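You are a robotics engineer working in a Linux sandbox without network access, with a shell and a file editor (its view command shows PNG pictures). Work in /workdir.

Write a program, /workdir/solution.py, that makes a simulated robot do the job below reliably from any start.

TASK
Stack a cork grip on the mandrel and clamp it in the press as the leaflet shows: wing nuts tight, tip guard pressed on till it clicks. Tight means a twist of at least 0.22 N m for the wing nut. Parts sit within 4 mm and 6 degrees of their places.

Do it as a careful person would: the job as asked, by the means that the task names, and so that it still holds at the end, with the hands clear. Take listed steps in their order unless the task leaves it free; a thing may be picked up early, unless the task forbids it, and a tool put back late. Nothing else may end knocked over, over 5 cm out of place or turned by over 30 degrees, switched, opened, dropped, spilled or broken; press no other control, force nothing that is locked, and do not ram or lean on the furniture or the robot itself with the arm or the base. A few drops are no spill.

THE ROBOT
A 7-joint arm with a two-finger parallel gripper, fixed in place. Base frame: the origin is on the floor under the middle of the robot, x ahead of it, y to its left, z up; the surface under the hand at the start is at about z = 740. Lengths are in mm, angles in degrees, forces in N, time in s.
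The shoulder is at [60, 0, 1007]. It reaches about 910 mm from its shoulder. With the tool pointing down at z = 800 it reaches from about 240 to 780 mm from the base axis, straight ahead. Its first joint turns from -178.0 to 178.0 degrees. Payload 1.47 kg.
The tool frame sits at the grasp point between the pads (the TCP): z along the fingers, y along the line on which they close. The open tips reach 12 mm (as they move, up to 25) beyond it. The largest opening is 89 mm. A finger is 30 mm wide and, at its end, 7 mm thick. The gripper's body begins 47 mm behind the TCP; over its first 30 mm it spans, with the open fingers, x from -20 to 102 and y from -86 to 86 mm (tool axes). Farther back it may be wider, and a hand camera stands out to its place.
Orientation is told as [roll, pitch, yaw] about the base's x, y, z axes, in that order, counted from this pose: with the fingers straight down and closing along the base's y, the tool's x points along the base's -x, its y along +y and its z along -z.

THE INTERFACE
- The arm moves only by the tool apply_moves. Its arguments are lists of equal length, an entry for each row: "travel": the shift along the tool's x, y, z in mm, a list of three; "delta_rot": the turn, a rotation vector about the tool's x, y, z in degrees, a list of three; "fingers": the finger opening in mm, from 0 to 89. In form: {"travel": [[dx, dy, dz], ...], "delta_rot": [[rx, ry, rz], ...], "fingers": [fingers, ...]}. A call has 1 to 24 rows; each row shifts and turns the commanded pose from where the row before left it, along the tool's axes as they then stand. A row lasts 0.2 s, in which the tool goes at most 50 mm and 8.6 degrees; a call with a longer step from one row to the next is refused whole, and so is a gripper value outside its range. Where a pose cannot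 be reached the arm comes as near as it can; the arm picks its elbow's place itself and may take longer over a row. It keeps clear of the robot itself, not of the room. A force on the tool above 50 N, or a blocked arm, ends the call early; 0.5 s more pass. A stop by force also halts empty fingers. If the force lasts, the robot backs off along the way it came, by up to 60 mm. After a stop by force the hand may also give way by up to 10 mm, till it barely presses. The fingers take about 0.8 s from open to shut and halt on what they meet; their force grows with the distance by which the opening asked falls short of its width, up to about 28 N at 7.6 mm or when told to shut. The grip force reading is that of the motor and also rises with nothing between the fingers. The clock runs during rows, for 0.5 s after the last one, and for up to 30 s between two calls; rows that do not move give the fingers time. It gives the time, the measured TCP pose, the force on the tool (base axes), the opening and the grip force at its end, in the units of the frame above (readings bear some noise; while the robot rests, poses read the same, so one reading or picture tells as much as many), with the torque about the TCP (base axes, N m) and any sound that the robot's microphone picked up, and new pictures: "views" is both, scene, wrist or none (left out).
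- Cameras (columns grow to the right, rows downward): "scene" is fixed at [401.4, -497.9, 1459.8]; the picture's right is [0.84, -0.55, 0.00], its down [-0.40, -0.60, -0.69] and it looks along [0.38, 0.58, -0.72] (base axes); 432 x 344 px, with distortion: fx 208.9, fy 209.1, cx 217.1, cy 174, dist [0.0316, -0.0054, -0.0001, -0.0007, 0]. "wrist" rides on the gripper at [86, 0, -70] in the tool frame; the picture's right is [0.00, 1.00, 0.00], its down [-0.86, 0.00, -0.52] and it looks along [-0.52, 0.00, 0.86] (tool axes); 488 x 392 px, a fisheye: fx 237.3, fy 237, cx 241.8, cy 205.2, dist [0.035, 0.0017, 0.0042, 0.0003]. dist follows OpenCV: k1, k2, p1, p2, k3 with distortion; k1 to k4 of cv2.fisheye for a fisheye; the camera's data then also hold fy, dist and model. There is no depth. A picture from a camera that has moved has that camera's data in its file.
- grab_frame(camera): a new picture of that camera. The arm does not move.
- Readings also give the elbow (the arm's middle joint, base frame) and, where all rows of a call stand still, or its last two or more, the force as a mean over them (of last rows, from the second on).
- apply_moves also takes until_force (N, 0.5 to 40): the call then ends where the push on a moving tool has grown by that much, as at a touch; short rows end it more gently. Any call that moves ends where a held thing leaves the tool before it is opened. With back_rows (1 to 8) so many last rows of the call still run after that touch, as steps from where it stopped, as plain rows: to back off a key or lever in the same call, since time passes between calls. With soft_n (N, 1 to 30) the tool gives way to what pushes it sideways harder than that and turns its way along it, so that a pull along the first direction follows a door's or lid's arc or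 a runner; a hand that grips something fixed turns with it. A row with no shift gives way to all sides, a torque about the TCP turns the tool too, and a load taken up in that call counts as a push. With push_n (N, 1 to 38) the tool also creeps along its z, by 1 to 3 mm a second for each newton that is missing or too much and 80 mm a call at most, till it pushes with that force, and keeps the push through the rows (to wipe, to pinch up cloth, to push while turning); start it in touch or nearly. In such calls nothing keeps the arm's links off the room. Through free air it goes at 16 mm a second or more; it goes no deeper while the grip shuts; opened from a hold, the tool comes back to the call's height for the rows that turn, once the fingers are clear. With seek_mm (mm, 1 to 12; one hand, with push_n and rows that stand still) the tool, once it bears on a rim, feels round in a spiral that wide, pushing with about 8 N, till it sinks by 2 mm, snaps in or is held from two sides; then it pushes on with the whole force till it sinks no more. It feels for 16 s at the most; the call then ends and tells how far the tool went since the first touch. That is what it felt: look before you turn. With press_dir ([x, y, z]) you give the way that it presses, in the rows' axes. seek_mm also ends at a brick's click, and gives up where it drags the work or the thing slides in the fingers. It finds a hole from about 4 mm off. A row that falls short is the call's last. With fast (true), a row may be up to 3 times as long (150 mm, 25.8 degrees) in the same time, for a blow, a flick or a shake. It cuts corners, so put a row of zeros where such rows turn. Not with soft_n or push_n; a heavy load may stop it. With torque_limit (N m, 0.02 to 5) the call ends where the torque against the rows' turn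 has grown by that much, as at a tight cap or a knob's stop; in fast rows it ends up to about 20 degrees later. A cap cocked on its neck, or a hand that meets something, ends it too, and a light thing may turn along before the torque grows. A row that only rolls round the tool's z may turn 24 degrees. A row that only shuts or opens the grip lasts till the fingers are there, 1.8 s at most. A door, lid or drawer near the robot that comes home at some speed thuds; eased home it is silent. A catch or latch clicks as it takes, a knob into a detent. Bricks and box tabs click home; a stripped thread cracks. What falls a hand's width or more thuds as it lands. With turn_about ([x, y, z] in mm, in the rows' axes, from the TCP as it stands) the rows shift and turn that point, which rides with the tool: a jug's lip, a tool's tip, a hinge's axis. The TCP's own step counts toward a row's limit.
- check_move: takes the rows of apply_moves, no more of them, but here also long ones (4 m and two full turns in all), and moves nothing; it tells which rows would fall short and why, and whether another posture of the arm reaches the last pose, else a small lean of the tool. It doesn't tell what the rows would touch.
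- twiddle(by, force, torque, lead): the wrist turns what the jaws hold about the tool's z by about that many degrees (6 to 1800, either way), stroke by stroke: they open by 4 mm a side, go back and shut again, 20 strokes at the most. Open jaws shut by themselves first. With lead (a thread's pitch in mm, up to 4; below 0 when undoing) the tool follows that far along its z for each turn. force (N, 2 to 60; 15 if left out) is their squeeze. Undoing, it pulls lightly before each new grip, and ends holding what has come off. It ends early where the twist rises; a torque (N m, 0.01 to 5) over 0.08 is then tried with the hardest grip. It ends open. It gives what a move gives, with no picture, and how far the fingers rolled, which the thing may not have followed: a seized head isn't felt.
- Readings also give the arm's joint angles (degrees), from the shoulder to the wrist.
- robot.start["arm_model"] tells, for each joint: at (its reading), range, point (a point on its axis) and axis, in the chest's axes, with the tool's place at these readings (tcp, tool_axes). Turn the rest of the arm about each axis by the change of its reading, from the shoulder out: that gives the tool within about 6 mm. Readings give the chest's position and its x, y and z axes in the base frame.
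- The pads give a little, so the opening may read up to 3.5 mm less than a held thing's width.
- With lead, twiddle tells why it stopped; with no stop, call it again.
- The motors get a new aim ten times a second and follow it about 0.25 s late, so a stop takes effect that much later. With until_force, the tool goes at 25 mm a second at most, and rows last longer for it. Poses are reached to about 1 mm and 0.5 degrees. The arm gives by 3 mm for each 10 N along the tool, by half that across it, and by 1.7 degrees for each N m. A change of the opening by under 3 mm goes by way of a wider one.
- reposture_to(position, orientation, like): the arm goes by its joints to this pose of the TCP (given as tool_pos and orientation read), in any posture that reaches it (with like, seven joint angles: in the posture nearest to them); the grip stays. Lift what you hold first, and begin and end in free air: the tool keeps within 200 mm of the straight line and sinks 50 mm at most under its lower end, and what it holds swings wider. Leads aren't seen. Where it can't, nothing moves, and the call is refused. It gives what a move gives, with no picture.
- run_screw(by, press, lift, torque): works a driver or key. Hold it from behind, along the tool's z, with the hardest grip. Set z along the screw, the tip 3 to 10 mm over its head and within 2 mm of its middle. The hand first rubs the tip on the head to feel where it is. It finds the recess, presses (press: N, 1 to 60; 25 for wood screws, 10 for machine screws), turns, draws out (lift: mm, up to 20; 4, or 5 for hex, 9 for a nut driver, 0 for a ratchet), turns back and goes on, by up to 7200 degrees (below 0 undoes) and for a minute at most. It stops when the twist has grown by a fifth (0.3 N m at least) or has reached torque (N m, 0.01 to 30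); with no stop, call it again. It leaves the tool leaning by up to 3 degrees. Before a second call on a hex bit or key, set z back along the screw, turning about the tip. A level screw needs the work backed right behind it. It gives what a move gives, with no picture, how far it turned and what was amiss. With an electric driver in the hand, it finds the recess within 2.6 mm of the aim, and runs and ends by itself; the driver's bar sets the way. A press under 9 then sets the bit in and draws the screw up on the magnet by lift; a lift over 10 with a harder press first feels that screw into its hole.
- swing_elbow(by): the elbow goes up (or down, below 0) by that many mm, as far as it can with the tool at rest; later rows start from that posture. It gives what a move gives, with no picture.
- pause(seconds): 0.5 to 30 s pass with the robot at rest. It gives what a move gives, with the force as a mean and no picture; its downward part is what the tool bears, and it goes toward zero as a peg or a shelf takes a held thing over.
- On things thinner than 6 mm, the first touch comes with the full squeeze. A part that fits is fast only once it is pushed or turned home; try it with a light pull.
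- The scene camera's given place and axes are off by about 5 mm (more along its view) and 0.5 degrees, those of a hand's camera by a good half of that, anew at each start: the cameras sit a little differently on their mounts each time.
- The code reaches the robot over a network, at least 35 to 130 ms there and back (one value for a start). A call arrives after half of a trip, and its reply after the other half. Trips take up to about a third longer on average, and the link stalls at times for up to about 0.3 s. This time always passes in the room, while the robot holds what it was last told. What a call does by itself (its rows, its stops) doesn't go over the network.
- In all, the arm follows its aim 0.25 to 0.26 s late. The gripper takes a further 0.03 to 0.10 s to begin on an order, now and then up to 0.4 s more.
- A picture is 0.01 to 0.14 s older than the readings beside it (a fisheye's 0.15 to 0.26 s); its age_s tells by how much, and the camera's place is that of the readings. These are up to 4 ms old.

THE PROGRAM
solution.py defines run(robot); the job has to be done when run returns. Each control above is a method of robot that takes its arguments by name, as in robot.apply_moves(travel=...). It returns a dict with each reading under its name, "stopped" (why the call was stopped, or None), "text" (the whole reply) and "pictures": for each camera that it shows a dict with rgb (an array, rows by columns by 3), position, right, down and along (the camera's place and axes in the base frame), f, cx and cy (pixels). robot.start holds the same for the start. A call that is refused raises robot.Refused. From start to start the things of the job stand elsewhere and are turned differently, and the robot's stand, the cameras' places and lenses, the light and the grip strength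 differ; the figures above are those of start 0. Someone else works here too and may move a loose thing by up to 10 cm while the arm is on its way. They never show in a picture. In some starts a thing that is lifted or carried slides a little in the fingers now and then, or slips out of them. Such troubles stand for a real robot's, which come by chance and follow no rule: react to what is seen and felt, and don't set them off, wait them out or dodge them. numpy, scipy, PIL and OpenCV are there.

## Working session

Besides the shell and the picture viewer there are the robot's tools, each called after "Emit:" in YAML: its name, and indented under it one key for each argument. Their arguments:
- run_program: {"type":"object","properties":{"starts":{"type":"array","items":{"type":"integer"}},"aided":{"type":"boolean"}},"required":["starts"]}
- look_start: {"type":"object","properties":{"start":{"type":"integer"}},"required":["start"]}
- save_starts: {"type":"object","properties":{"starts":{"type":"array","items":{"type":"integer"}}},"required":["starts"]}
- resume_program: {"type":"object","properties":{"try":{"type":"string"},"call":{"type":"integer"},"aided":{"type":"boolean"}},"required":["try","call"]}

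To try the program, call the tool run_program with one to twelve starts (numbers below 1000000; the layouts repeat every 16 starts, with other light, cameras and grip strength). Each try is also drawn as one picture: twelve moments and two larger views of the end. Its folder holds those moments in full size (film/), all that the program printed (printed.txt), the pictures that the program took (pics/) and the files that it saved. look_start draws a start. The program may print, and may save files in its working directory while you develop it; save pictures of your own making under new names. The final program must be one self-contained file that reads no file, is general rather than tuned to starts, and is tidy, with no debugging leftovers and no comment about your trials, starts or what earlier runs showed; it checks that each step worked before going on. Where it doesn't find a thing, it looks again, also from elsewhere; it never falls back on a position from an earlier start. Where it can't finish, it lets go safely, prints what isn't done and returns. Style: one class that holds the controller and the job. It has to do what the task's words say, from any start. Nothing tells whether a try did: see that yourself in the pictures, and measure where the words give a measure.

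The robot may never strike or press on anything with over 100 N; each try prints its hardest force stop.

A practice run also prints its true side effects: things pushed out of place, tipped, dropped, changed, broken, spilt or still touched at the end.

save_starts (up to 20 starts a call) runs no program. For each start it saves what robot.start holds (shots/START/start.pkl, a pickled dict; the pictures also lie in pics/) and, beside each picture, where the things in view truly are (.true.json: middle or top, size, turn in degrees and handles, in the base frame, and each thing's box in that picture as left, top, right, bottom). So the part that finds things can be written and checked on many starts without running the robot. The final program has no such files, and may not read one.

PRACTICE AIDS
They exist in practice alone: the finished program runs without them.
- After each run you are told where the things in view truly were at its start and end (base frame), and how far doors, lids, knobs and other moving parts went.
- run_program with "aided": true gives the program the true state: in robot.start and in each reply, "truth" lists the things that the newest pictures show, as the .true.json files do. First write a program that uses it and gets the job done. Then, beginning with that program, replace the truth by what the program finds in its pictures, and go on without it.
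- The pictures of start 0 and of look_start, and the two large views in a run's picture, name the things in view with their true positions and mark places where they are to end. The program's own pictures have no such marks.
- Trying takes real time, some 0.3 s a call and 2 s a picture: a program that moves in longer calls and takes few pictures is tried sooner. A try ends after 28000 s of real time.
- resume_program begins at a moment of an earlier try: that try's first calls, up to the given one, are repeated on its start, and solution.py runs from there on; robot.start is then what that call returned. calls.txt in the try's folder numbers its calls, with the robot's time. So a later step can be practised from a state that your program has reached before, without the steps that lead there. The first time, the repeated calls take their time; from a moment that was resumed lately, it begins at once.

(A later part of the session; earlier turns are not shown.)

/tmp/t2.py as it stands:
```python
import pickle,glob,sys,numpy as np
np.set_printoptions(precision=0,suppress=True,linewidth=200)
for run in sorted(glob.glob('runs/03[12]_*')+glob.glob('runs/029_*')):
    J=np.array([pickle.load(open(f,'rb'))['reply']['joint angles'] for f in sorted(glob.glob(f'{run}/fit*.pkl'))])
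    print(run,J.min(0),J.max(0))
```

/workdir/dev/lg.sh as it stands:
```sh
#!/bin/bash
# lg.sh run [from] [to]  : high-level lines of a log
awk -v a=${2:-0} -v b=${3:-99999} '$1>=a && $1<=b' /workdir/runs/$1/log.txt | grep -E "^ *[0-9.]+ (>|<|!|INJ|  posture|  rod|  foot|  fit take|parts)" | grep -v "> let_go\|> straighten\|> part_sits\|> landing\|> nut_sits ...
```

```bash
cd /workdir && W=230 dev/lg.sh 040_start10 | tail -60; cat dev/cases.py dev/fall.py dev/tv.py
```

```text
 208.2 foot [-0.4 -0. 0. ] true ([598.0, -109.0, 882.0], [776.0, 988.0], 142.0, 1)
 208.2 > feel_in [ 599.9 -119.9 765. ] 4.009771322036963 10 4
 214.6 < feel_in True
 220.7 > attempt long
 220.7 > take ('long', (0.0), ([514.7, 15.7, 769.5, 1.7, 0. , 0. ]), 31.5, 45.5, 12.7, 0, 0)
 224.0 fit take long [514.6 15.4 740. ] d [-0.1 -0.3 0. ] [0. 0. 0.] s 0.80 true ([515.0, 16.0, 753.0], [740.0, 765.0], 2.0, 0)
 233.0 > feel_in [ 596.2 -122.2 955. ] 0.08425413681851524 9 3
 237.2 < feel_in True
 242.4 < part_sits True
 242.4 > attempt nut
 242.4 > take ('nut', (0.0), ([590.6, 209.3, 766.6, -34.8, 0. , 0. ]), 16, 30, 0, 0, 2)
 246.4 fit take nut [591. 209.8 740. ] d [0.4 0.6 0. ] [0. 0. 0.4] s 0.88 true ([591.0, 210.0, 750.0], [740.0, 760.0], -35.0, 0)
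 254.6 INJECTED DROP nut 3 6 [ 601. -60.9 1007. -0.1 -0.2 0.4]
 287.9 > look_closely ('nut', ([601.3, 41. , 740. ]))
 314.8 posture 4 [601.3 41. 740. ] -> nut 120.0 60 [600. 38.8 749.3] s 0.83 true ([602.0, 42.0, 746.0], [734.0, 758.0], -31.0, 120)
 314.8 parts [-3.3 -0.2 -0.4 0.2 0.3 0.3] bar 431 -236 0.89; plain 505 117 0.84; plain 804 259 0.85; long 746 -31 0.84; plain 755 -202 0.85; red 664 -152 0.90; red 471 -407 0.97; green 400 -40 0.73; black 806 -77 0.74; black 484 -
 314.8 > take ('nut', (0.0), ([ 578.2, -314.3, 766.6, 44.4, 0. , 0. ]), 16, 30, 0, 0, 3)
 324.3 fit take nut [ 577.7 -314.8 740. ] d [-0.5 -0.5 0. ] [0. 0. 0.1] s 0.89 true ([578.0, -314.0, 750.0], [740.0, 760.0], 44.0, 0)
 330.4 INJECTED DROP nut 2 6 [ 577.2 -315. 967.2 44.6 0.1 -0.2]
 331.5 ! take the nut left the fingers
 360.1 > look_closely ('nut', ([ 577.3, -315. , 740. ]))
 388.8 posture 4 [ 577.3 -315. 740. ] -> nut 0.0 0 [ 577.1 -315.4 745. ] s 0.88 true ([577.0, -315.0, 750.0], [740.0, 760.0], 44.0, 0)
 388.8 > look_closely ('nut', ([601.4, 40.4, 740. ]))
 425.3 posture 4 [601.4 40.4 740. ] -> nut 120.0 60 [599.8 38.8 749.3] s 0.82 true ([602.0, 42.0, 746.0], [734.0, 758.0], -31.0, 120)
 425.3 parts [-3.3 -0.2 -0.4 0.2 0.3 0.3] bar 431 -235 0.87; plain 505 116 0.83; plain 804 259 0.86; red 471 -407 0.98; plain 754 -202 0.85; red 663 -152 1.00; long 745 -32 0.84; green 400 -40 0.75; black 806 -77 0.77; black 484 -
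 425.3 > take ('nut', (0.0), ([ 577.1, -315.4, 766.6, 43. , 0. , 0. ]), 16, 30, 0, 0, 3)
 434.9 fit take nut [ 577.6 -316.3 740. ] d [ 0.6 -1. 0. ] [0. 0. 0.5] s 0.88 true ([577.0, -315.0, 750.0], [740.0, 760.0], 44.0, 0)
 451.5 > feel_in [599.8 -59.9 941.5] 0.08425413681851524 1.15 5
 454.4 < feel_in True
 458.9 < nut_sits True
 458.9 > attempt nut
 458.9 > take ('nut', (120.0), ([ 609.7, 55.6, 766.8, -120.4, 55. , 0. ]), 39, 53, 14, (-35.0), 67)
 465.0 fit take nut [598.2 36. 751.8] d [ 0. -1.1 0. ] [-0. 0. 0.1] s 0.84 true ([602.0, 42.0, 746.0], [734.0, 758.0], -31.0, 120)
 470.4 ! take the nut left the fingers
 508.3 > look_closely ('nut', ([588.9, 27. , 740. ]))
 536.3 posture 4 [588.9 27. 740. ] -> nut 90.0 122 [589.1 27.3 747.8] s 0.70 true ([587.0, 31.0, 748.0], [734.0, 761.0], 28.0, 90)
 536.3 parts [-3.3 -0.2 -0.4 0.2 0.3 0.3] bar 431 -235 0.89; plain 505 116 0.85; plain 804 259 0.83; plain 755 -202 0.85; red 471 -407 1.00; red 663 -153 0.96; long 745 -32 0.84; green 400 -40 0.76; black 806 -77 0.74; black 484 -
 536.3 > take ('nut', (90.0), ([578.2, 44.9, 766.8, -58. , 55. , 0. ]), 39, 53, 14, (-35.0), 34)
 549.3 fit take nut [591.4 22.3 747.8] d [0.7 0.4 0. ] [ 0. -0. -1.2] s 0.84 true ([587.0, 31.0, 748.0], [734.0, 761.0], 28.0, 90)
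 556.0 < landing [517.4 20.8 765.2 2.3 -35. 0. ]
 592.9 > look_closely ('nut', ([496.9, 17.9, 740. ]))
 619.5 posture 4 [496.9 17.9 740. ] -> nut 0.0 0 [497.2 18. 745. ] s 0.83 true ([497.0, 18.0, 750.0], [740.0, 760.0], 70.0, 0)
 619.5 parts [-3.3 -0.2 -0.4 0.2 0.3 0.3] bar 431 -235 0.89; plain 505 117 0.84; red 663 -153 0.90; plain 804 259 0.85; plain 755 -202 0.84; red 471 -407 0.99; long 745 -32 0.84; green 400 -40 0.74; black 806 -77 0.73; black 484 -
 619.5 > take ('nut', (0.0), ([497.2, 18. , 766.6, 70.5, 0. , 0. ]), 16, 30, 0, 0, 3)
 628.2 fit take nut [497.3 18.1 740. ] d [0.1 0. 0. ] [ 0. 0. -0.4] s 0.92 true ([497.0, 18.0, 750.0], [740.0, 760.0], 70.0, 0)
 642.1 > feel_in [ 600. -179.9 941.5] 0.08425413681851524 1.15 5
 645.0 < feel_in True
 648.2 < nut_sits True
 648.2 > attempt tightening
 648.2 > attempt guard
 648.2 > take ('guard', (0.0), ([ 504.8, -455.4, 769. , -42.1, 0. , 0. ]), 16.0, 30.0, 9.0, 0, 0)
 652.0 fit take guard [ 504.2 -454.6 740. ] d [-0.6 0.8 0. ] [0. 0. 0.] s 1.04 true ([504.0, -455.0, 749.0], [740.0, 758.0], -49.0, 0)
 662.7 INJECTED DROP guard 2 8 [ 550.4 -245.9 1016.3 -15.6 -0.1 -0.1]
 692.3 > look_closely ('guard', ([ 536.1, -328. , 740. ]))
 726.1 posture 4 [ 536.1 -328. 740. ] -> guard 0.0 0 [ 536.2 -328.1 749. ] s 0.92 true ([536.0, -328.0, 749.0], [740.0, 758.0], -57.0, 0)
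 726.1 parts [-3.3 -0.2 -0.4 0.2 0.3 0.3] bar 431 -235 0.87; plain 505 116 0.84; red 471 -407 0.98; plain 804 259 0.86; plain 755 -202 0.83; red 663 -152 0.99; long 745 -32 0.83; green 400 -39 0.76; black 484 -86 0.73; black 806 -
 726.1 > take ('guard', (0.0), ([ 536.2, -328.1, 769. , -31.5, 0. , 0. ]), 16.0, 30.0, 9.0, 0, 0)
 736.5 fit take guard [ 535.8 -328.1 740. ] d [-0.4 -0. 0. ] [0. 0. 0.] s 1.05 true ([536.0, -328.0, 749.0], [740.0, 758.0], -57.0, 0)
 747.0 > feel_in [ 599.7 -119.8 955. ] 0.08425413681851524 6 3
 750.7 < feel_in True
exec(open('/workdir/dev/fall.py').read())
import re,json,os
def pic_view(run,n,mount,gap=70):
    d=json.load(open(f'{run}/pics/{n:03d}_wrist.json')); d['rgb']=cv2.imread(f'{run}/pics/{n:03d}_wrist.png')[...,::-1]
    tool=np.array([d['right'],d['down'],d['along']]).T@CAMERA_AXES
    return make_view(dict(pictures=dict(wrist=d),tool_pos=np.array(d['position'])-tool@np.array([86,0,-70.]),finger_gap=gap),mount)
def cases(pattern):
    out=[]
    for run in sorted(glob.glob('/workdir/runs/'+pattern)):
        if not os.path.exists(run+'/log.txt'): continue
        L=open(run+'/log.txt').read().split('\n'); C=[(int(l.split()[0]),float(l.split()[1])) for l in open(run+'/calls.txt') if l[0].isdigit()]
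        P=sorted(int(f[-13:-10]) if f[-14]=='/' else int(f[-14:-10]) for f in glob.glob(run+'/pics/*_wrist.png'))
        J={n:np.array(json.load(open(f'{run}/pics/{n:03d}_wrist.json'))['position']) for n in P}
        m=[l for l in L if ' parts [' in l]
        if not m: continue
        mount=np.array(re.search(r'\[(.*?)\]',m[0]).group(1).split(),float)
        for l in L:
            g=re.match(r' *([\d.]+) +posture (\d) \[(.*?)\] -> (\w+) ([\d.]+) (-?\d+) .* s ([\d.]+) true (.*)',l)
            if g:
                t=float(g[1]); pt=np.array(g[3].split(),float)
                E=[x for x in L[:L.index(l)] if ' near_views ' in x or '   send ' in x]; ns=[]
                tl=float(L[max(i for i,x in enumerate(L[:L.index(l)]) if '> look_closely' in x)].split()[0])
                for x in E:
                    q=np.array(re.search(r'\[(.*?)\]',x).group(1).split(),float)
                    if float(x.split()[0])>tl and q[2]<900:
                        eye=q[:3]+hand_axes(q)@[86,0,-70]; ns.append(min(P,key=lambda n:norm(J[n]-eye)))
                out.append(dict(run=run,t=t,ns=ns,mount=mount,point=np.array(g[3].split(),float),kind=g[4],tilt=float(g[5]),az=int(g[6]),s=float(g[7]),true=eval(g[8])))
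    return out
def views_of(c): return [pic_view(c['run'],n,c['mount']) for n in c['ns']]
exec(open('/workdir/dev/tv.py').read())
import glob
class U(pickle.Unpickler): pass
def fall(f):
    D=pickle.load(open(f,'rb')); D['V']=[make_view(r,D['mount']) for r in D['survey']]
    T={}
    for r in D['survey']:
        for o in r['truth']:
            if not any(norm(np.subtract(o['centre'],c))<6 for c in T): T[tuple(o['centre'])]=dict(o,kind=NAME.get(o['name'],o['name'].split()[0]))
    D['T']=list(T.values()); D['C']=[]
    for k,p,R in D['close']:
        tr=[o for r in R for o in r['truth'] if NAME.get(o['name'],o['name'].split()[0])==k]
        if tr: D['C'].append((k,min(tr,key=lambda o:norm(np.array(o['centre'][:2])-p[:2])),[make_view(r,D['mount']) for r in R]))
    return D
def crop(v,p,size=26,k=3,gain=1.3):
    m=project(v,np.array(p,float)); w=cv2.getRectSubPix(np.ascontiguousarray(v.rgb[...,::-1]).astype(np.uint8),(2*size+1,2*size+1),(float(np.clip(m[0],0,487)),float(np.clip(m[1],0,391))))
    return cv2.resize(cv2.convertScaleAbs(w,alpha=gain),None,fx=k,fy=k,interpolation=cv2.INTER_CUBIC)
import pickle,sys,time,numpy as np
np.set_printoptions(precision=2,suppress=True,linewidth=200)
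exec(open('/workdir/src/a_head.py').read()+open('/workdir/src/b_vision.py').read()+open('/workdir/src/c_plan.py').read())
NAME={'steel mandrel':'mandrel','press bar':'bar','wing nut':'nut','tip guard':'guard','cork grip leaflet':'leaflet'}
def load(s):
    L=pickle.load(open(f'/workdir/data/s{s}.pkl','rb')); T={}
    for r in L:
        for o in r['truth']: T[tuple(o['centre'])]=dict(o,kind=NAME.get(o['name'],o['name'].split()[0]))
    return L,list(T.values())
def near(T,p): return min(T,key=lambda o:norm(np.array(o['centre'][:2])-p[:2]))
def draw(view,kind,place,axes,size=30,k=5,gain=1.5):
    E=outline(kind,(view.eye-place)@axes); uv=project(view,place+E[:,:3]@axes.T); m=np.round((uv.min(0)+uv.max(0))/2)
    w=cv2.getRectSubPix(np.ascontiguousarray(view.rgb[...,::-1]).astype(np.uint8),(2*size+1,2*size+1),(float(np.clip(m[0],0,487)),float(np.clip(m[1],0,391))))
    w=cv2.resize(cv2.convertScaleAbs(w,alpha=gain),None,fx=k,fy=k,interpolation=cv2.INTER_CUBIC)
    for p in (uv-m+size+.5)*k-.5: cv2.circle(w,(int(p[0]*8),int(p[1]*8)),8,(0,255,0),-1,cv2.LINE_AA,3)
    return w
sys.path.insert(0,'/workdir/dev')
from mont import mont
```

```bash
cd /workdir && awk '$1>=98 && $1<=172' runs/040_start9/log.txt | sed 's/  */ /g' | cut -c1-230 | grep -v "^ *[0-9.]* touch_down [0-9] .*err.*\] $" | awk '{print}' | sed 's/err \[[^]]*\]//; s/Tz [^ ]*//; s/j \[[^]]*\]//' | head -70; awk '$1>=342 && $1<=360' runs/040_start9/log.txt | sed 's/  */ /g' | cut -c1-230
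```

```text
 98.5 take 6 [710. 13.6 839.2 80.5 54.9 0.3]  F [0.5, -0.7, 0.0]  gap 13.9  
 98.5 fit take mandrel [728.6 128.5 747.5] d [ 0.2 -1. 0. ] [-0. -0. 0.3] s 0.72 true ([712.0, 24.0, 746.0], [739.0, 752.0], 179.0, 91)
 100.1 take 1 [710. 12.4 797.1 81.2 55. -0.1]  F [0.5, 0.8, -0.1]  gap 13.9  
 102.7 take 6 [710.2 13.3 766.5 81.2 55.1 -0.1]  F [0.5, -0.2, 0.7]  gap 13.9  
 103.8 take 1 [709.7 12.9 766.3 81.3 55.2 -0. ]  F [-1.4, 1.7, 2.7]  gap 6.1  
 105.8 take 6 [ 708.8 12.6 1009.9 81.3 55.1 -0.1]  F [-0.1, 0.6, -0.2]  gap 6.1  foot [726.7 128.4 990.9] 
 112.6 raise_mandrel 28 [717.3 165.5 931. 129.6 -36.1 -0.2]  F [0.7, 0.7, -0.2]  gap 6.1  foot [731.2 149.2 814.3] 
 113.8 seat_mandrel 3 [706.4 159.2 895.8 129.7 -36.1 -0.1]  F [-0.3, 0.6, -0.2]  gap 6.1  foot [720.2 142.8 779.1] 
 113.8 foot [ 1.4 -1.7 0. ] true ([720.0, 143.0, 885.0], [779.0, 991.0], 141.0, 0)
 113.8 > feel_in [729.7 150.5 770. ] 129.86566110769928 10 4 real 135
 116.9 touch_down 14 [714.6 169. 886.4 130.2 -36.5 0. ]  F [0.4, -0.4, 0.5]  gap 6.1  foot [730.3 150.2 769.9] stopped in row 9: the force on the tool changed by as much as was a
 119.4 touch_down 11 [713.9 168.9 886.5 129.6 -36. -0.1]  F [0.2, -0.1, 0.3]  gap 6.1  foot [728.9 150.8 769.8] stopped in row 5: the force on the tool changed by as much as w
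 122.0 touch_down 11 [714.6 170. 886.2 129.8 -36.4 0.2]  F [-0.2, -0.3, 0.4]  gap 6.1  foot [729.8 151. 769.6] stopped in row 5: the force on the tool changed by as much as wa
 125.2 touch_down 11 [714.4 166.7 886.5 130.3 -36. 0.2]  F [-0.4, -0.2, 1.9]  gap 6.1  foot [729.2 148.4 769.8] stopped in row 5: the force on the tool changed by as much as wa
 126.7 feel_in 1 [714.5 168.6 901.1 130.3 -35.9 0.2]  F [-0.1, 0.1, -0.5]  gap 6.1  foot [729.2 150.5 784.5] 
 126.7 < feel_in False
 127.9 seat_mandrel 3 [706.6 163.1 896.8 129.7 -36.3 -0.1]  F [-0.5, -0.8, -0.5]  gap 6.1  foot [722.1 144.6 780.3] 
 127.9 foot [-0.5 0.6 0. ] true ([720.0, 147.0, 886.0], [780.0, 992.0], 141.0, 0)
 127.9 > feel_in [729.7 150.5 770. ] 129.86566110769928 10 6 real 151
 130.7 touch_down 14 [714.1 169.1 886.4 129.7 -36.4 -0.1]  F [0.5, -1.5, 0.9]  gap 6.1  foot [729.7 150.4 770. ] stopped in row 7: the force on the tool changed by as much as
 133.4 touch_down 12 [714.9 169.1 886.1 129.7 -36.4 -0.1]  F [-0.1, 0.2, 0.9]  gap 6.1  foot [730.5 150.4 769.7] stopped in row 6: the force on the tool changed by as much a
 135.9 touch_down 11 [713.7 169.8 886.6 129.6 -35.8 -0.3]  F [0.7, 0.0, -0.8]  gap 6.1  foot [728.8 152.3 769.9] stopped in row 5: the force on the tool changed by as much as was
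 138.4 touch_down 11 [713.5 168.5 886.3 129.8 -36.3 0. ]  F [-0.6, -0.7, 0.7]  gap 6.1  foot [728.9 149.9 769.8] stopped in row 5: the force on the tool changed by as much as w
 140.8 touch_down 11 [714.5 170.4 886.2 130.4 -36.3 0.1]  F [-1.1, 0.3, 0.8]  gap 6.1  foot [729.9 151.8 769.7] stopped in row 5: the force on the tool changed by as much as wa
 143.3 touch_down 11 [715.1 167.7 886.3 129.9 -36.3 0.2]  F [0.2, 0.1, 0.8]  gap 6.1  foot [730.2 148.9 769.8] stopped in row 5: the force on the tool changed by as much as was 
 144.2 feel_in 1 [714.9 167. 900. 130. -36.2 0.2]  F [-0.1, 0.4, -0.3]  gap 6.1  foot [729.9 148.4 783.5] 
 144.2 < feel_in False
 145.4 seat_mandrel 3 [706.5 161.7 896.2 129.9 -36.2 0.2]  F [-0.3, -0.3, -0.9]  gap 6.1  foot [721.5 143. 779.7] 
 145.4 foot [-1.2 1.4 0. ] true ([720.0, 146.0, 886.0], [780.0, 992.0], 141.0, 1)
 145.4 > feel_in [729.7 150.5 770. ] 129.86566110769928 10 9 real 173
 148.4 touch_down 14 [714.7 168.7 886.3 129.9 -36.3 0.1]  F [0.3, 1.0, 0.1]  gap 6.1  foot [729.9 150. 769.9] stopped in row 8: the force on the tool changed by as much as was a
 150.8 touch_down 11 [714.2 169.5 886.3 129.9 -36.2 0.1]  F [0.0, -1.1, 0.2]  gap 6.1  foot [729.3 151. 769.8] stopped in row 4: the force on the tool changed by as much as was aske
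 153.3 touch_down 11 [715.6 170.1 886.5 129.8 -35.7 -0.1]  F [-0.2, 1.3, 1.0]  gap 6.1  foot [730.3 152.5 769.8] stopped in row 5: the force on the tool changed by as much as was
 155.9 touch_down 11 [715.4 168.5 886.3 129.7 -36.5 0. ]  F [0.3, 0.7, 0.5]  gap 6.1  foot [731. 149.5 769.9] stopped in row 5: the force on the tool changed by as much as wa
 158.5 touch_down 11 [713.5 168.9 886.6 129.6 -36.1 -0.2]  F [0.9, 0.4, 0.0]  gap 6.1  foot [728.8 150.8 770.1] stopped in row 5: the force on the tool changed by as much as was
 161.0 touch_down 11 [716. 169. 886.3 130.3 -36.6 -0. ]  F [-0.1, 0.7, 0.8]  gap 6.1  foot [731.9 150.1 770. ] stopped in row 5: the force on the tool changed by as much as w
 163.6 touch_down 12 [714.2 169.8 886.4 129.9 -35.9 0.3]  F [0.0, -0.3, 1.0]  gap 6.1  foot [728.6 151.5 769.8] stopped in row 5: the force on the tool changed by as much as was a
 166.1 touch_down 11 [716.1 169.5 886.4 129.7 -36.1 -0.2]  F [0.3, -0.5, 0.6]  gap 6.1  foot [731.5 151.4 769.9] stopped in row 5: the force on the tool changed by as much as w
 168.6 touch_down 11 [713.8 167.5 886. 129.8 -36.5 0. ]  F [0.5, 0.1, 0.3]  gap 6.1  foot [729.4 148.6 769.6] stopped in row 5: the force on the tool changed by as much as was
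 169.5 feel_in 1 [713.2 167.7 900.3 129.8 -36.5 0. ]  F [-0.8, 0.2, -0.6]  gap 6.1  foot [728.8 148.8 783.9] 
 169.5 < feel_in False
 170.7 seat_mandrel 3 [705.9 162. 897.3 129.7 -36. -0.2]  F [0.3, 0.7, -0.9]  gap 6.1  foot [721.1 144.1 780.7] 
 170.7 foot [-2.4 2.9 0. ] true ([720.0, 146.0, 887.0], [781.0, 993.0], 141.0, 2)
 170.7 > feel_in [729.7 150.5 770. ] 129.86566110769928 10 12 real 204
 342.3 take 6 [370. 261.4 837.3 -68.6 28.8 -0.2] err [-2.8 0.7 -2. 0.2 -0.2 -0.2] F [-0.7, 0.0, 0.5] Tz 0.0 gap 19.4 j [17, 13, 36] 
 342.3 fit take mandrel [408.9 161.2 746.6] d [ 2.4 -1.2 0. ] [ 0. 0. -0.8] s 0.74 true ([374.0, 258.0, 743.0], [739.0, 746.0], 21.0, 90)
 343.1 take 1 [370.8 263.9 796.8 -69.2 29. -0.2] err [-0.7 2.4 -0.5 0.4 0. -0.2] F [-0.1, -0.7, -0.2] Tz 0.01 gap 19.4 j [19, 20, 34] 
 344.9 take 6 [371.3 260.5 769.7 -69.2 29. -0.2] err [-0.2 -1. 0.4 0.4 0. -0.2] F [-0.3, 0.0, -1.1] Tz 0.0 gap 19.4 j [18, 24, 34] 
 346.1 take 1 [371.4 261. 769.9 -69.7 29. 0.2] err [-0.1 -0.2 0.5 -0.3 0. 0.3] F [-0.4, -0.5, 1.0] Tz 0.04 gap 6.0 j [19, 24, 34] 
 347.8 take 6 [ 371.6 261.1 1009.6 -69.7 29. 0.1] err [ 0.1 -0.4 -0.4 -0.1 0. 0.1] F [-0.3, 0.1, -0.6] Tz -0.01 gap 6.0 j [15, -3, 38] foot [408.7 161.1 986.3] 
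 356.3 raise_mandrel 44 [485. 170.8 939.9 129.8 -62.1 0.5] err [-228.6 1. 18.7 -0.1 -0.1 0.5] F [0.2, -0.7, -0.9] Tz 0.04 gap 0.0 j [29, 8, 20] stopped in row 13: the held thing left the tool; the commanded pose is thud
 356.3 > let_go real 370
 357.6 let_go 1 [485.5 171.7 940.9 129.5 -62. 0.2] err [ 0.5 0.9 1. -0.3 0.1 -0.3] F [-0.1, 0.2, 0.5] Tz -0.02 gap 40.0 j [29, 8, 20] 
 358.6 let_go 2 [ 484.6 170.8 1010.8 129.6 -61.9 0.3] err [-0.4 0. 0.8 -0.2 0.2 -0.2] F [0.5, -0.3, -0.5] Tz 0.0 gap 40.0 j [28, 0, 20] 
 359.4 let_go 1 [ 484.6 171. 1011.1 129.5 -62. 0.2] err [-0.4 0.2 1.1 -0.3 0.1 -0.3] F [-0.2, -0.3, 0.1] Tz -0.01 gap 40.0 j [28, 0, 20] 
 359.4 > survey real 372
```

```bash
cd /workdir && W=200 dev/lg.sh 040_start11 0 330 | grep -v parts;  awk '$1>=95 && $1<=135' runs/040_start11/log.txt | sed 's/  */ /g' | cut -c1-230; cat runs/040_start11/printed.txt; cat runs/040_start9/printed.txt
```

```text
 29.4 > attempt mandrel
 51.0 INJECTED DROP mandrel 2 10 [ 681.9 1.8 1002.1 7.9 20.1 -0.2]
 80.3 rod ((90.3), -104, ([687.2, -42.4, 743.6]), 0.74)
 80.3 > take ('mandrel', (90.3), ([681.8, -64.1, 767.8, 75.9, 45. , 0. ]), 6, 20, 120, (-45.3), 68)
 99.3 fit take mandrel [712.9 59.4 744.1] d [ 0.2 -0.9 0. ] [ 0. 0. -0.3] s 0.74 true ([686.0, -44.0, 743.0], [739.0, 746.0], 166.0, 90)
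 115.2 foot [ 2.4 -2.8 0. ] true ([720.0, 94.0, 888.0], [782.0, 994.0], 141.0, 1)
 115.2 > feel_in [729.7 100.7 770. ] 129.98996167514048 10 4
 119.4 < feel_in True
 169.6 rod ((89.2), -136, ([ 698.3, -122.4, 744.5]), 0.77)
 169.6 > take ('mandrel', (89.2), ([ 686.8, -133.6, 769.1, 44.3, 29. , 0. ]), 6, 20, 120, (-60.2), 54)
 185.3 fit take mandrel [772.7 -48.6 743. ] d [-0.9 -1.2 0. ] [ 0. -0. 0.2] s 0.74 true ([697.0, -123.0, 745.0], [739.0, 750.0], -44.0, 89)
 202.1 foot [ 0.6 -0.7 0. ] true ([722.0, 94.0, 887.0], [781.0, 993.0], 95.0, 0)
 202.1 > feel_in [729.7 100.7 770. ] 129.98996167514048 10 4
 206.3 < feel_in True
 231.5 foot [0.3 0. 0. ] true ([595.0, -59.0, 880.0], [774.0, 986.0], 95.0, 2)
 231.5 > feel_in [599.5 -69.8 765. ] 7.868361772737004 10 4
 238.1 < feel_in True
 244.3 > attempt long
 244.3 > take ('long', (0.0), ([586. , 245.7, 769.5, 22.7, 0. , 0. ]), 31.5, 45.5, 12.7, 0, 0)
 248.7 fit take long [586.3 244.7 740. ] d [ 0.2 -1. 0. ] [0. 0. 0.] s 0.88 true ([586.0, 246.0, 753.0], [740.0, 765.0], -139.0, 0)
 260.6 > feel_in [599.6 -70.7 955. ] -0.010038324859522163 9 3
 264.8 < feel_in True
 270.3 < part_sits True
 270.3 > attempt nut
 270.3 > take ('nut', (0.0), ([ 461. , -391.9, 766.6, -80.7, 0. , 0. ]), 16, 30, 0, 0, 2)
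 275.1 fit take nut [ 461.1 -391.9 740. ] d [0. 0.1 0. ] [ 0. 0. -0.4] s 0.94 true ([461.0, -392.0, 750.0], [740.0, 760.0], -81.0, 0)
 281.7 INJECTED DROP nut 2 6 [ 460.4 -390.7 968.5 -81.2 0.2 -0. ]
 282.9 ! take the nut left the fingers
 313.7 > look_closely ('nut', ([ 436.3, -389.9, 740. ]))
 97.5 take 12 [ 681.9 -64.1 1010.1 76.2 44.9 -0.3] err [ 0.1 -0. 0.1 0.3 -0.1 -0.3] F [0.4, -0.1, -0.4] Tz 0.01 gap 19.9 j [-24, 32, 4] 
 99.3 take 6 [682. -63.4 838.8 76.1 44.9 -0.3] err [ 0.2 0.7 1. 0.2 -0.1 -0.3] F [-0.2, -0.7, 0.0] Tz -0.02 gap 19.9 j [-24, 43, 6] 
 99.3 fit take mandrel [712.9 59.4 744.1] d [ 0.2 -0.9 0. ] [ 0. 0. -0.3] s 0.74 true ([686.0, -44.0, 743.0], [739.0, 746.0], 166.0, 90)
 101.0 take 1 [684.1 -64.8 796.4 75.4 45.1 -0. ] err [ 2.9 0.1 0.6 -0.3 0.1 -0. ] F [0.2, -0.8, 0.1] Tz -0.01 gap 19.9 j [-24, 47, 7] 
 103.5 take 6 [681.9 -64.6 768.3 75.6 45.2 -0.1] err [ 0.7 0.3 0.5 -0.1 0.2 -0.1] F [0.5, 0.1, 2.9] Tz 0.05 gap 19.6 j [-25, 50, 7] 
 105.0 take 1 [681.2 -64.8 768.2 75.4 45.1 0.1] err [-0.2 -0. 0.2 -0.3 0. 0.1] F [0.0, 0.0, 2.8] Tz 0.0 gap 6.1 j [-25, 50, 7] 
 106.9 take 6 [ 679.3 -65.3 1006.9 75.6 45. 0.1] err [-1.9 -0.4 -3.1 -0.1 0. 0.1] F [-0.7, 0.0, -0.1] Tz 0.0 gap 6.1 j [-25, 32, 5] foot [711. 58.9 982.6] 
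 114.0 raise_mandrel 29 [713.5 121.1 943. 130.2 -45.2 0.3] err [-0.2 1.3 -0.1 0.2 0.1 0.3] F [-0.5, 0.1, -1.1] Tz 0.03 gap 6.1 j [9, 32, 17] foot [729. 101.8 814.9] 
 115.2 seat_mandrel 3 [703.9 113.6 909.4 129.7 -45.4 -0.4] err [-1.3 0.9 1.3 -0.3 -0.1 -0.4] F [0.5, -0.1, -0.4] Tz 0.0 gap 6.1 j [9, 32, 16] foot [720.6 94.7 781.4] 
 115.2 foot [ 2.4 -2.8 0. ] true ([720.0, 94.0, 888.0], [782.0, 994.0], 141.0, 1)
 115.2 > feel_in [729.7 100.7 770. ] 129.98996167514048 10 4 real 138
 116.0 touch_down 1 [711.1 122.6 906.5 129.8 -45.3 -0.3] err [-0.1 -0.1 1.5 -0.2 -0. -0.3] F [-0.3, 0.6, -0.4] Tz 0.0 gap 6.1 j [10, 34, 16] foot [730. 100.8 778.5] 
 119.4 touch_down 14 [712.1 121.1 886.5 129.8 -45.2 -0.2] err [ 0.9 -1.6 1.5 -0.2 0.1 -0.2] F [0.2, 0.7, -0.6] Tz -0.03 gap 6.1 j [10, 36, 16] foot [730.7 99.4 758.4] 
 119.4 < feel_in True
 122.9 seat_mandrel 14 [713.7 121.6 872.9 129.6 -45.6 -0.4] err [ 2.3 -0.6 7.4 -0.3 -0.3 -0.3] F [-0.6, -0.3, 1.2] Tz -0.01 gap 6.1 j [10, 37, 15] foot [733.1 99.4 745. ] stopped in row 14: the force on the tool changed by as much
 124.1 release 1 [713.8 121.6 872.9 130.1 -45.4 0.2] err [0.1 0. 0. 0.5 0.2 0.6] F [0.0, -0.1, -0.1] Tz -0.01 gap 40.0 j [10, 38, 15] 
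 125.1 raise_mandrel 2 [661.8 182.1 872.7 130. -45.4 0. ] err [-0.5 -0.8 -0.2 0.4 0.2 0.4] F [-0.4, -1.1, -0.3] Tz -0.01 gap 40.0 j [16, 34, 17] 
 126.7 stand_mandrel 4 [ 663.5 183.5 1010.8 130.1 -45.2 0.1] err [1.4 0.8 0.8 0.4 0.3 0.4] F [-0.9, -0.2, 0.8] Tz 0.01 gap 40.0 j [16, 25, 20] 
 132.1 stand_mandrel 24 [ 726.3 100. 1012.3 7.7 20.1 0.1] err [-0.7 -0.3 -0.2 -0.2 0.1 0.1] F [0.7, 0.6, -0.2] Tz 0.02 gap 40.0 j [-4, 25, 16] 
mandrel: the mandrel left the fingers
mandrel: the mandrel left the fingers
nut: the nut left the fingers
nut: the nut left the fingers
guard: the guard left the fingers
Done: the grip is stacked and clamped, and the tip guard is on.
real 706
mandrel: the mandrel left the fingers
mandrel: the mandrel does not go into its holder
mandrel: the mandrel left the fingers
nut: the nut left the fingers
nut: the nut left the fingers
nut: the fingers closed to 0 mm at the nut part
nut: the fingers closed to 0 mm at the nut part
nut: the fingers closed to 0 mm at the nut part
nut: the fingers closed to 10 mm at the nut part
nut: the nut left the fingers
Stopped (gave up at: nut). Not done: nut, nut, tightening, guard.
real 927
```

```bash
cd /workdir && W=200 dev/lg.sh 040_start8 | grep -v parts | tail -32; cat runs/040_start8/printed.txt; awk '$1>=132 && $1<=142' runs/040_start11/log.txt | sed 's/  */ /g' | cut -c1-230; grep -h "left the tool" runs/0{35,36,37,38}*/log.txt | sed 's/  */ /g' | cut -c1-150
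```

```text
 179.2 < feel_in True
 186.1 > attempt long
 186.1 > take ('long', (0.0), ([649.6, 180.5, 769.5, 15.5, 0. , 0. ]), 31.5, 45.5, 12.7, 0, 0)
 191.1 fit take long [649.1 179.7 740. ] d [-0.5 -0.8 0. ] [0. 0. 0.] s 0.78 true ([650.0, 180.0, 753.0], [740.0, 765.0], 2.0, 0)
 201.0 > feel_in [603.5 30.4 955. ] -0.13132764883039272 9 3
 210.1 < feel_in True
 215.7 < part_sits True
 215.7 > attempt nut
 215.7 > take ('nut', (0.0), ([ 445.5, -194.9, 766.6, 37.8, 0. , 0. ]), 16, 30, 0, 0, 2)
 220.0 fit take nut [ 445.1 -195.1 740. ] d [-0.3 -0.2 0. ] [ 0. 0. -0.2] s 0.87 true ([445.0, -195.0, 750.0], [740.0, 760.0], -142.0, 0)
 228.8 INJECTED DROP nut 2 8 [ 542.3 -15.7 1006.9 13.7 -0.3 0. ]
 258.7 > look_closely ('nut', ([505.5, -80.3, 740. ]))
 287.5 posture 4 [505.5 -80.3 740. ] -> nut 0.0 0 [505.6 -81.3 745. ] s 0.84 true ([505.0, -81.0, 750.0], [740.0, 760.0], -157.0, 0)
 287.5 > take ('nut', (0.0), ([505.1, -81.8, 769.5, 51.3, -14. , 0. ]), 16, 30, 0, -14, 26)
 297.4 fit take nut [505.6 -81.5 740. ] d [ 0.1 -0.3 0. ] [ 0. 0. -3.6] s 0.83 true ([505.0, -81.0, 750.0], [740.0, 760.0], -157.0, 0)
 305.9 INJECTED DROP nut 2 7 [ 573.5 39.9 1010.3 13.5 -13.7 -0.1]
 335.8 > look_closely ('long', ([491.3, -47.3, 740. ]))
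 372.5 posture 4 [491.3 -47.3 740. ] -> long 0.0 0 [491. -47.8 752.7] s 0.77 true ([491.0, -48.0, 753.0], [740.0, 765.0], 56.0, 0)
 372.5 > look_closely ('nut', ([416.7, -2.5, 740. ]))
 407.5 posture 4 [416.7 -2.5 740. ] -> nut 120.0 115 [416.5 -4.3 749.3] s 0.81 true ([415.0, -1.0, 746.0], [734.0, 758.0], 26.0, 120)
 407.5 > take ('nut', (120.0), ([408.2, 13.3, 766.8, -64.7, 55. , 0. ]), 39, 53, 14, (-35.0), 64)
 421.6 fit take nut [418.1 -7.6 751.8] d [ 0. -0.7 0. ] [-0. 0. 0.4] s 0.85 true ([415.0, -1.0, 746.0], [734.0, 758.0], 26.0, 120)
 428.0 < landing [414.3 5.5 763.1 -87.2 -35. 0. ]
 467.3 > look_closely ('nut', ([413.6, 17.9, 740. ]))
 495.7 posture 4 [413.6 17.9 740. ] -> nut 0.0 0 [413.6 17.8 745. ] s 0.82 true ([413.0, 18.0, 750.0], [740.0, 760.0], 1.0, 0)
 495.7 > take ('nut', (0.0), ([413.6, 17.8, 766.6, 1.8, 0. , 0. ]), 16, 30, 0, 0, 0)
 506.7 fit take nut [413.2 17.9 740. ] d [-0.4 0.1 0. ] [ 0. 0. -0.4] s 0.86 true ([413.0, 18.0, 750.0], [740.0, 760.0], 1.0, 0)
 520.6 > feel_in [600. 90. 941.5] -0.13132764883039272 1.15 5
 523.4 < feel_in True
 526.8 < nut_sits True
 526.8 > attempt nut
 744.7 ! attempt gave up at: nut
mandrel: the mandrel left the fingers
nut: the nut left the fingers
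nut: the nut left the fingers
nut: no nut part is within reach
nut: no nut part is within reach
nut: no nut part is within reach
nut: no nut part is within reach
nut: no nut part is within reach
nut: no nut part is within reach
nut: no nut part is within reach
Stopped (gave up at: nut). Not done: nut, tightening, guard.
real 752
 132.1 stand_mandrel 24 [ 726.3 100. 1012.3 7.7 20.1 0.1] err [-0.7 -0.3 -0.2 -0.2 0.1 0.1] F [0.7, 0.6, -0.2] Tz 0.02 gap 40.0 j [-4, 25, 16] 
 135.2 stand_mandrel 12 [726.2 99.5 951.3 7.9 20. 0.1] err [-0.8 -0.8 -1.2 0. 0. 0.1] F [0.4, 0.1, -0.2] Tz 0.0 gap 40.0 j [-4, 27, 15] 
 136.1 stand_mandrel 1 [726.3 99.5 951.7 7.9 20. 0.1] err [-0.7 -0.8 -0.8 0. 0. 0.1] F [-1.1, 0.1, 0.5] Tz -0.01 gap 40.0 j [-4, 27, 15] 
 137.3 stand_mandrel 1 [726.3 99.5 951.7 7.9 20. 0.1] err [-0.5 -0.6 -0.6 0. 0. 0.1] F [0.1, 0.6, 0.8] Tz -0.02 gap 6.0 j [-4, 27, 15] 
 138.7 move_mandrel 4 [726.5 100.4 982.6 7.9 20. 0.1] err [-0.3 0.3 0.3 0. 0. 0.1] F [-0.1, 0.4, 0.4] Tz 0.03 gap 6.0 j [-4, 26, 15] foot [730. 101.2 775.9] 
 141.4 move_mandrel 10 [ 620. -71.4 1005.1 8. 20.4 0. ] err [24. -1.1 3.4 0.1 0.4 0. ] F [-0.1, 0.5, 1.3] Tz 0.01 gap 0.0 j [-21, 4, 12] stopped in row 10: the held thing left the tool; the commanded pose is thud
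 141.4 > let_go real 157
 370.7 add_nut 12 [ 588.9 17.2 1008.4 -1.7 -0.4 -0.1] err [-10.8 -22.8 -1.6 -1.5 -0.4 -0.1] F [0.3, 3.2, -0.5] Tz -0.01 gap 0.1 j [6, 10, -5] stopped 
 148.3 thread_on_tip 7 [ 579.7 -167.2 1019.5 0.1 0.4 0.1] err [-0.2 2.6 0.3 -0. 0.4 0.1] F [-0.7, 0.5, -0.1] Tz -0.03 gap 0.0 j [4, 14, -26] stopped i
 609.0 thread_on_tip 6 [ 561.2 25.7 1019.8 -6.5 0.2 -0.1] err [-18.3 -4.3 -2.3 -6.4 -0.2 -0.1] F [-0.3, 0.1, -2.2] Tz -0.03 gap 0.0 j [6, 4, -4] stoppgrep: runs/035*/log.txt: No such file or directory
grep: runs/036*/log.txt: No such file or directory
```

```bash
cd /workdir && grep "parts \[" runs/040_start8/log.txt | tail -1 | cut -c1-600; ls runs/040_start8/state*; cat dev/t2.py | head -40; ls -d runs/03[3-6]*
```

```text
  744.7 parts [-1.2  1.3 -3.  -0.1  0.1  0.2] bar 528 -300 0.87; long 491 -47 0.81; plain 527 59 0.82; red 616 -366 0.95; plain 764 309 0.83; plain 628 293 0.83; red 655 -243 0.97; green 595 -244 0.77; black 540 176 0.69; black 561 269 0.70; nut 861 37 0.78; guard 665 -332 0.97; press 600 30 0.69; holder 730 200 0.69;
runs/040_start8/state_0_1.pkl
runs/040_start8/state_0_11.pkl
runs/040_start8/state_1_85.pkl
runs/040_start8/state_2_102.pkl
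runs/040_start8/state_3_232.pkl
exec(open('/workdir/dev/fall.py').read()); exec(open('/workdir/src/d_job.py').read())
def job(D):
    j=CorkGripJob.__new__(CorkGripJob); j.fixed=D['fixed']; j.placed=0; j.held=None
    parts,j.others=read_map(D['V'],j.fixed); j.parts=[]
    for o in D['T']:
        if o['kind'] in BODY and o['tilt'] in(0,180): j.parts.append(Record(kind=o['kind'],place=np.r_[o['centre'][:2],TABLE],axes=turn(o['yaw']*UP)))
        if o['kind']=='bar': j.parts.append(Record(kind='bar',place=np.r_[o['centre'][:2],TABLE],axes=turn(o['yaw']*UP)))
    return j
def sim(j,part,log):
    j.parts.append(part)
    for r in range(4):
        t=time.time(); g=plan_grasp(part,j.obstacles(but=part))
        if not g: log.append('NONE'); j.forget(part); return False
        j.forget(part); j.pose=g.pose.copy(); j.hold(part,g.width)
        log.append(f"[sw{wrap(g.pose[3]-bearing(g.pose)):.0f} t{g.pose[4]:.0f} w{g.width:.0f} a{g.along:.0f} rest{g.rest} c{g.cost:.0f}")
        if part.kind=='mandrel' and g.rest is not None: log.append(''); return True
        if g.rest is not None: j.held.lean[0]=g.rest
        if part.kind=='mandrel': j.held.lean[0]=wrap(bearing(j.held.axes[::2,2]),180)
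        try: pose=j.landing()
        except RuntimeError: log.append('NOLANDING'); return False
        j.pose=pose; q=Record(kind=part.kind,place=j.foot(),axes=hand_axes(pose)@j.held.axes)
        log.append(f"->{pose[:2].round()} sw{wrap(pose[3]-bearing(pose)):.0f} tip{tipped(q):.0f} {time.time()-t:.1f}s]")
        if g.rest is not None and tipped(part)<150: return True
        p,a=lying(part.kind,np.r_[middle_of(q)[:2],TABLE],bearing(q.axes[:,2]),90 if g.rest is not None or part.kind=='mandrel' else tipped(part)); part=Record(kind=part.kind,place=p,axes=a); j.parts.append(part)
    j.forget(part); return False
if __name__=='__main__':
  rng=np.random.default_rng(1); N={}
  for f in sorted(glob.glob('/workdir/runs/037_*/fall.pkl')):
    D=fall(f); j=job(D); r=find_rod(D['V'],j.others); log=[]; print(f[-16:-9],sim(j,r,log),*log)
    for kind,ang in (('long',90),('guard',90),('guard',180),('nut',120),('mandrel',90))*6:
        while True:
            p=np.r_[rng.uniform([400,-300],[780,300]),TABLE]
            pl,ax=lying(kind,p,rng.uniform(0,360),ang)
            if KDTree(j.obstacles()[:,:2]).query(surface(Record(kind=kind,place=pl,axes=ax))[:,:2])[0].min()>3: break
        log=[]; ok=sim(j,Record(kind=kind,place=pl,axes=ax),log); N.setdefault((kind,ang),[]).append((ok,len(log)//2))
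        if not ok : print('   ',kind,ang,p[:2].round(),ok,*log)
  print({k:(np.mean([a for a,b in v]),np.mean([b for a,b in v])) for k,v in N.items()})
runs/033_start24
runs/033_start27
runs/033_start36
runs/033_start38
runs/034_start4
runs/034_start5
runs/034_start7
runs/034_start9
runs/035_start100
runs/035_start101
runs/035_start102
runs/035_start103
runs/036_start104
runs/036_start105
runs/036_start106
runs/036_start107
runs/036_start108
runs/036_start109
runs/036_start110
runs/036_start111
runs/036_start112
runs/036_start113
runs/036_start114
runs/036_start115
```

```bash
cd /workdir && cat exp/elbow.py; cat runs/041_start5/printed.txt | cut -c1-200
```

```text
def run(robot):
    j = CorkGripJob(robot); JOB.append(j)
    def show(n): print(n, 't', j.reply['t'], j.pose.round(), [round(a) for a in j.reply['joint angles']], np.round(j.reply['elbow']), j.reply['stopped'] or '')
    def swing(by=300):
        try: j.read(robot.swing_elbow(by=by)); show('  swung'); j.aim = j.pose
        except robot.Refused as e: print('  refused', e)
    def go(*p): j.move(np.array(p, float)); show('at')
    def wind():
        go(293, 313, 1030, 47, 15, 0); go(560, 157, 1030, 100, 10, 0); go(600, 27, 1030, 0, 0, 0); go(560, -103, 1030, -100, 10, 0); go(400, -372, 1010, 58, 29, 0)
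    def st(n):
        try: j.straighten(); show('  straight ' + n); return True
        except robot.Refused as e: print('  refused', n, e)
    j.straighten(); wind(); swing(); print(j.reply['text']); swing(); j.move(READY); show('ready'); st('a')
    wind(); j.move(READY); show('ready')
    if not st('b'):
        swing(); go(520, 0, 1030, 0, 0, 0)
        if not st('c'):
            go(400, 0, 1030, 0, 0, 0); swing(); swing(); go(600, 0, 1030, 0, 0, 0); st('d')
    go(293, 313, 1030, 47, 15, 0); go(560, 157, 1030, 100, 10, 0); swing(); go(600, 27, 1030, 0, 0, 0); swing(); go(560, -103, 1030, -100, 10, 0); swing(); go(400, -372, 1010, 58, 29, 0); swing()
    go(510, -166, 1010, -150, 0, 0); swing(); go(510, -166, 1010, 130, 0, 0); swing(); go(700, 0, 1010, 0, 0, 0); swing()
at t 6.6 [ 289.  313. 1028.   47.   15.    0.] [27, -32, 24, 139, 14, 57, -5] [ -50.  -34. 1281.] 
at t 9.6 [ 563.  158. 1033.  100.   10.   -0.] [19, 9, -6, 96, 11, 75, -90] [ 150.   25. 1290.] 
at t 13.0 [ 601.   26. 1029.   -0.   -0.    0.] [17, 13, -16, 91, 4, 76, 0] [ 173.   18. 1282.] 
at t 16.6 [ 559. -104. 1031. -100.   10.   -0.] [16, 7, -25, 100, -7, 75, 93] [ 145.    1. 1290.] 
at t 21.6 [ 401. -372. 1010.   58.   29.    0.] [61, -45, -96, 94, -16, 84, -92] [   4. -210. 1210.] 
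  swung t 23.5 [ 402. -372. 1011.   58.   29.   -0.] [108, -15, -166, 93, 22, 86, -120] [ 112. -116. 1275.] 
t: 23.5
tool_pos: [402.0, -371.5, 1010.8]
orientation: [0.1, 29.1, -121.7]
force: [1.0, 0.5, -0.8]
torque: [0.01, 0.01, -0.01]
finger_gap: 88.7
grip_force: 0.1
joint angles: [108.4, -15.3, -165.8, 93.1, 22.4, 85.7, -120.1]
elbow: [111.6, -116.4, 1275.4]
out of reach, approached as far as the arm can: row 1
chest position: [0.0, 0.0, 1007.0]
chest axes: [[1.0, 0.0, 0.0], [0.0, 1.0, 0.0], [0.0, 0.0, 1.0]]
  swung t 24.4 [ 402. -372. 1010.   58.   29.    0.] [108, -15, -166, 93, 22, 86, -120] [ 112. -116. 1275.] 
ready t 27.0 [ 602.   -1. 1098.   -0.    0.    0.] [134, -23, -119, 77, -20, 91, 13] [ 189.  -64. 1264.] 
  straight a t 31.2 [ 599.    0. 1100.   -0.   -0.    0.] [0, 13, -1, 78, 0, 88, 0] [ 180.   -2. 1280.] 
at t 33.9 [ 290.  311. 1030.   47.   15.   -0.] [27, -32, 23, 138, 14, 57, -5] [ -54.  -37. 1280.] 
at t 36.1 [ 560.  158. 1027.  100.   10.    0.] [20, 9, -7, 97, 12, 74, -91] [ 152.   27. 1291.] 
at t 39.5 [ 601.   26. 1032.   -0.   -0.   -0.] [18, 13, -17, 91, 4, 77, 0] [ 174.   21. 1282.] 
at t 42.9 [ 559. -103. 1029. -100.   10.    0.] [17, 7, -26, 100, -7, 74, 93] [ 145.    4. 1291.] 
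at t 47.9 [ 402. -372. 1012.   58.   29.   -0.] [61, -44, -96, 94, -15, 83, -92] [   8. -203. 1216.] 
ready t 50.5 [ 602.   -5. 1098.   -1.   -0.   -0.] [42, 22, -56, 77, 18, 91, -12] [ 188.   61. 1267.] 
  straight b t 52.5 [ 600.    0. 1100.   -0.   -0.   -0.] [0, 14, 0, 78, 0, 89, 0] [ 178.    2. 1279.] 
at t 55.9 [ 298.  311. 1031.   47.   15.   -0.] [27, -32, 22, 138, 14, 57, -5] [ -48.  -32. 1284.] 
at t 58.9 [ 554.  161. 1029.  100.   10.    0.] [20, 7, -6, 98, 11, 74, -90] [ 143.   23. 1289.] 
  swung t 59.9 [ 554.  161. 1029.  100.   10.    0.] [20, 7, -6, 98, 11, 74, -90] [ 143.   23. 1289.] 
at t 63.4 [ 601.   25. 1028.    0.   -0.    0.] [17, 13, -16, 91, 4, 76, 0] [ 176.   22. 1279.] 
  swung t 64.3 [ 601.   25. 1029.    0.   -0.    0.] [17, 13, -16, 91, 4, 76, 0] [ 176.   22. 1279.] 
at t 67.8 [ 560. -102. 1030. -100.   10.   -0.] [17, 7, -25, 99, -7, 75, 94] [ 149.    3. 1296.] 
  swung t 68.7 [ 560. -102. 1030. -100.   10.   -0.] [17, 7, -25, 99, -7, 75, 94] [ 149.    2. 1294.] 
at t 73.8 [ 399. -374. 1008.   58.   29.   -0.] [60, -45, -96, 94, -16, 83, -92] [   2. -210. 1212.] 
  swung t 75.7 [ 399. -374. 1009.   58.   29.   -0.] [105, -16, -163, 93, 22, 86, -120] [ 108. -120. 1274.] 
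at t 82.7 [ 511. -166. 1009. -150.   -0.    0.] [59, 36, -98, 107, 36, 81, 102] [ 191.  118. 1248.] 
  swung t 84.0 [ 511. -166. 1009. -150.   -0.    0.] [64, 12, -89, 109, 12, 71, 120] [ 136.   29. 1292.] 
at t 93.0 [ 513. -165. 1010.  130.   -0.    0.] [37, 2, -58, 109, 1, 70, -151] [ 117.  -14. 1301.] 
  swung t 93.9 [ 513. -165. 1010.  130.   -0.    0.] [37, 2, -58, 109, 1, 70, -151] [ 117.  -14. 1301.] 
at t 98.9 [ 699.   -2. 1009.    0.   -0.    0.] [30, 49, -61, 57, 41, 93, -18] [ 291.   76. 1180.] 
  swung t 100.2 [ 699.   -2. 1008.    0.   -0.    0.] [19, 40, -34, 59, 21, 87, -10] [ 277.   41. 1202.] 
```

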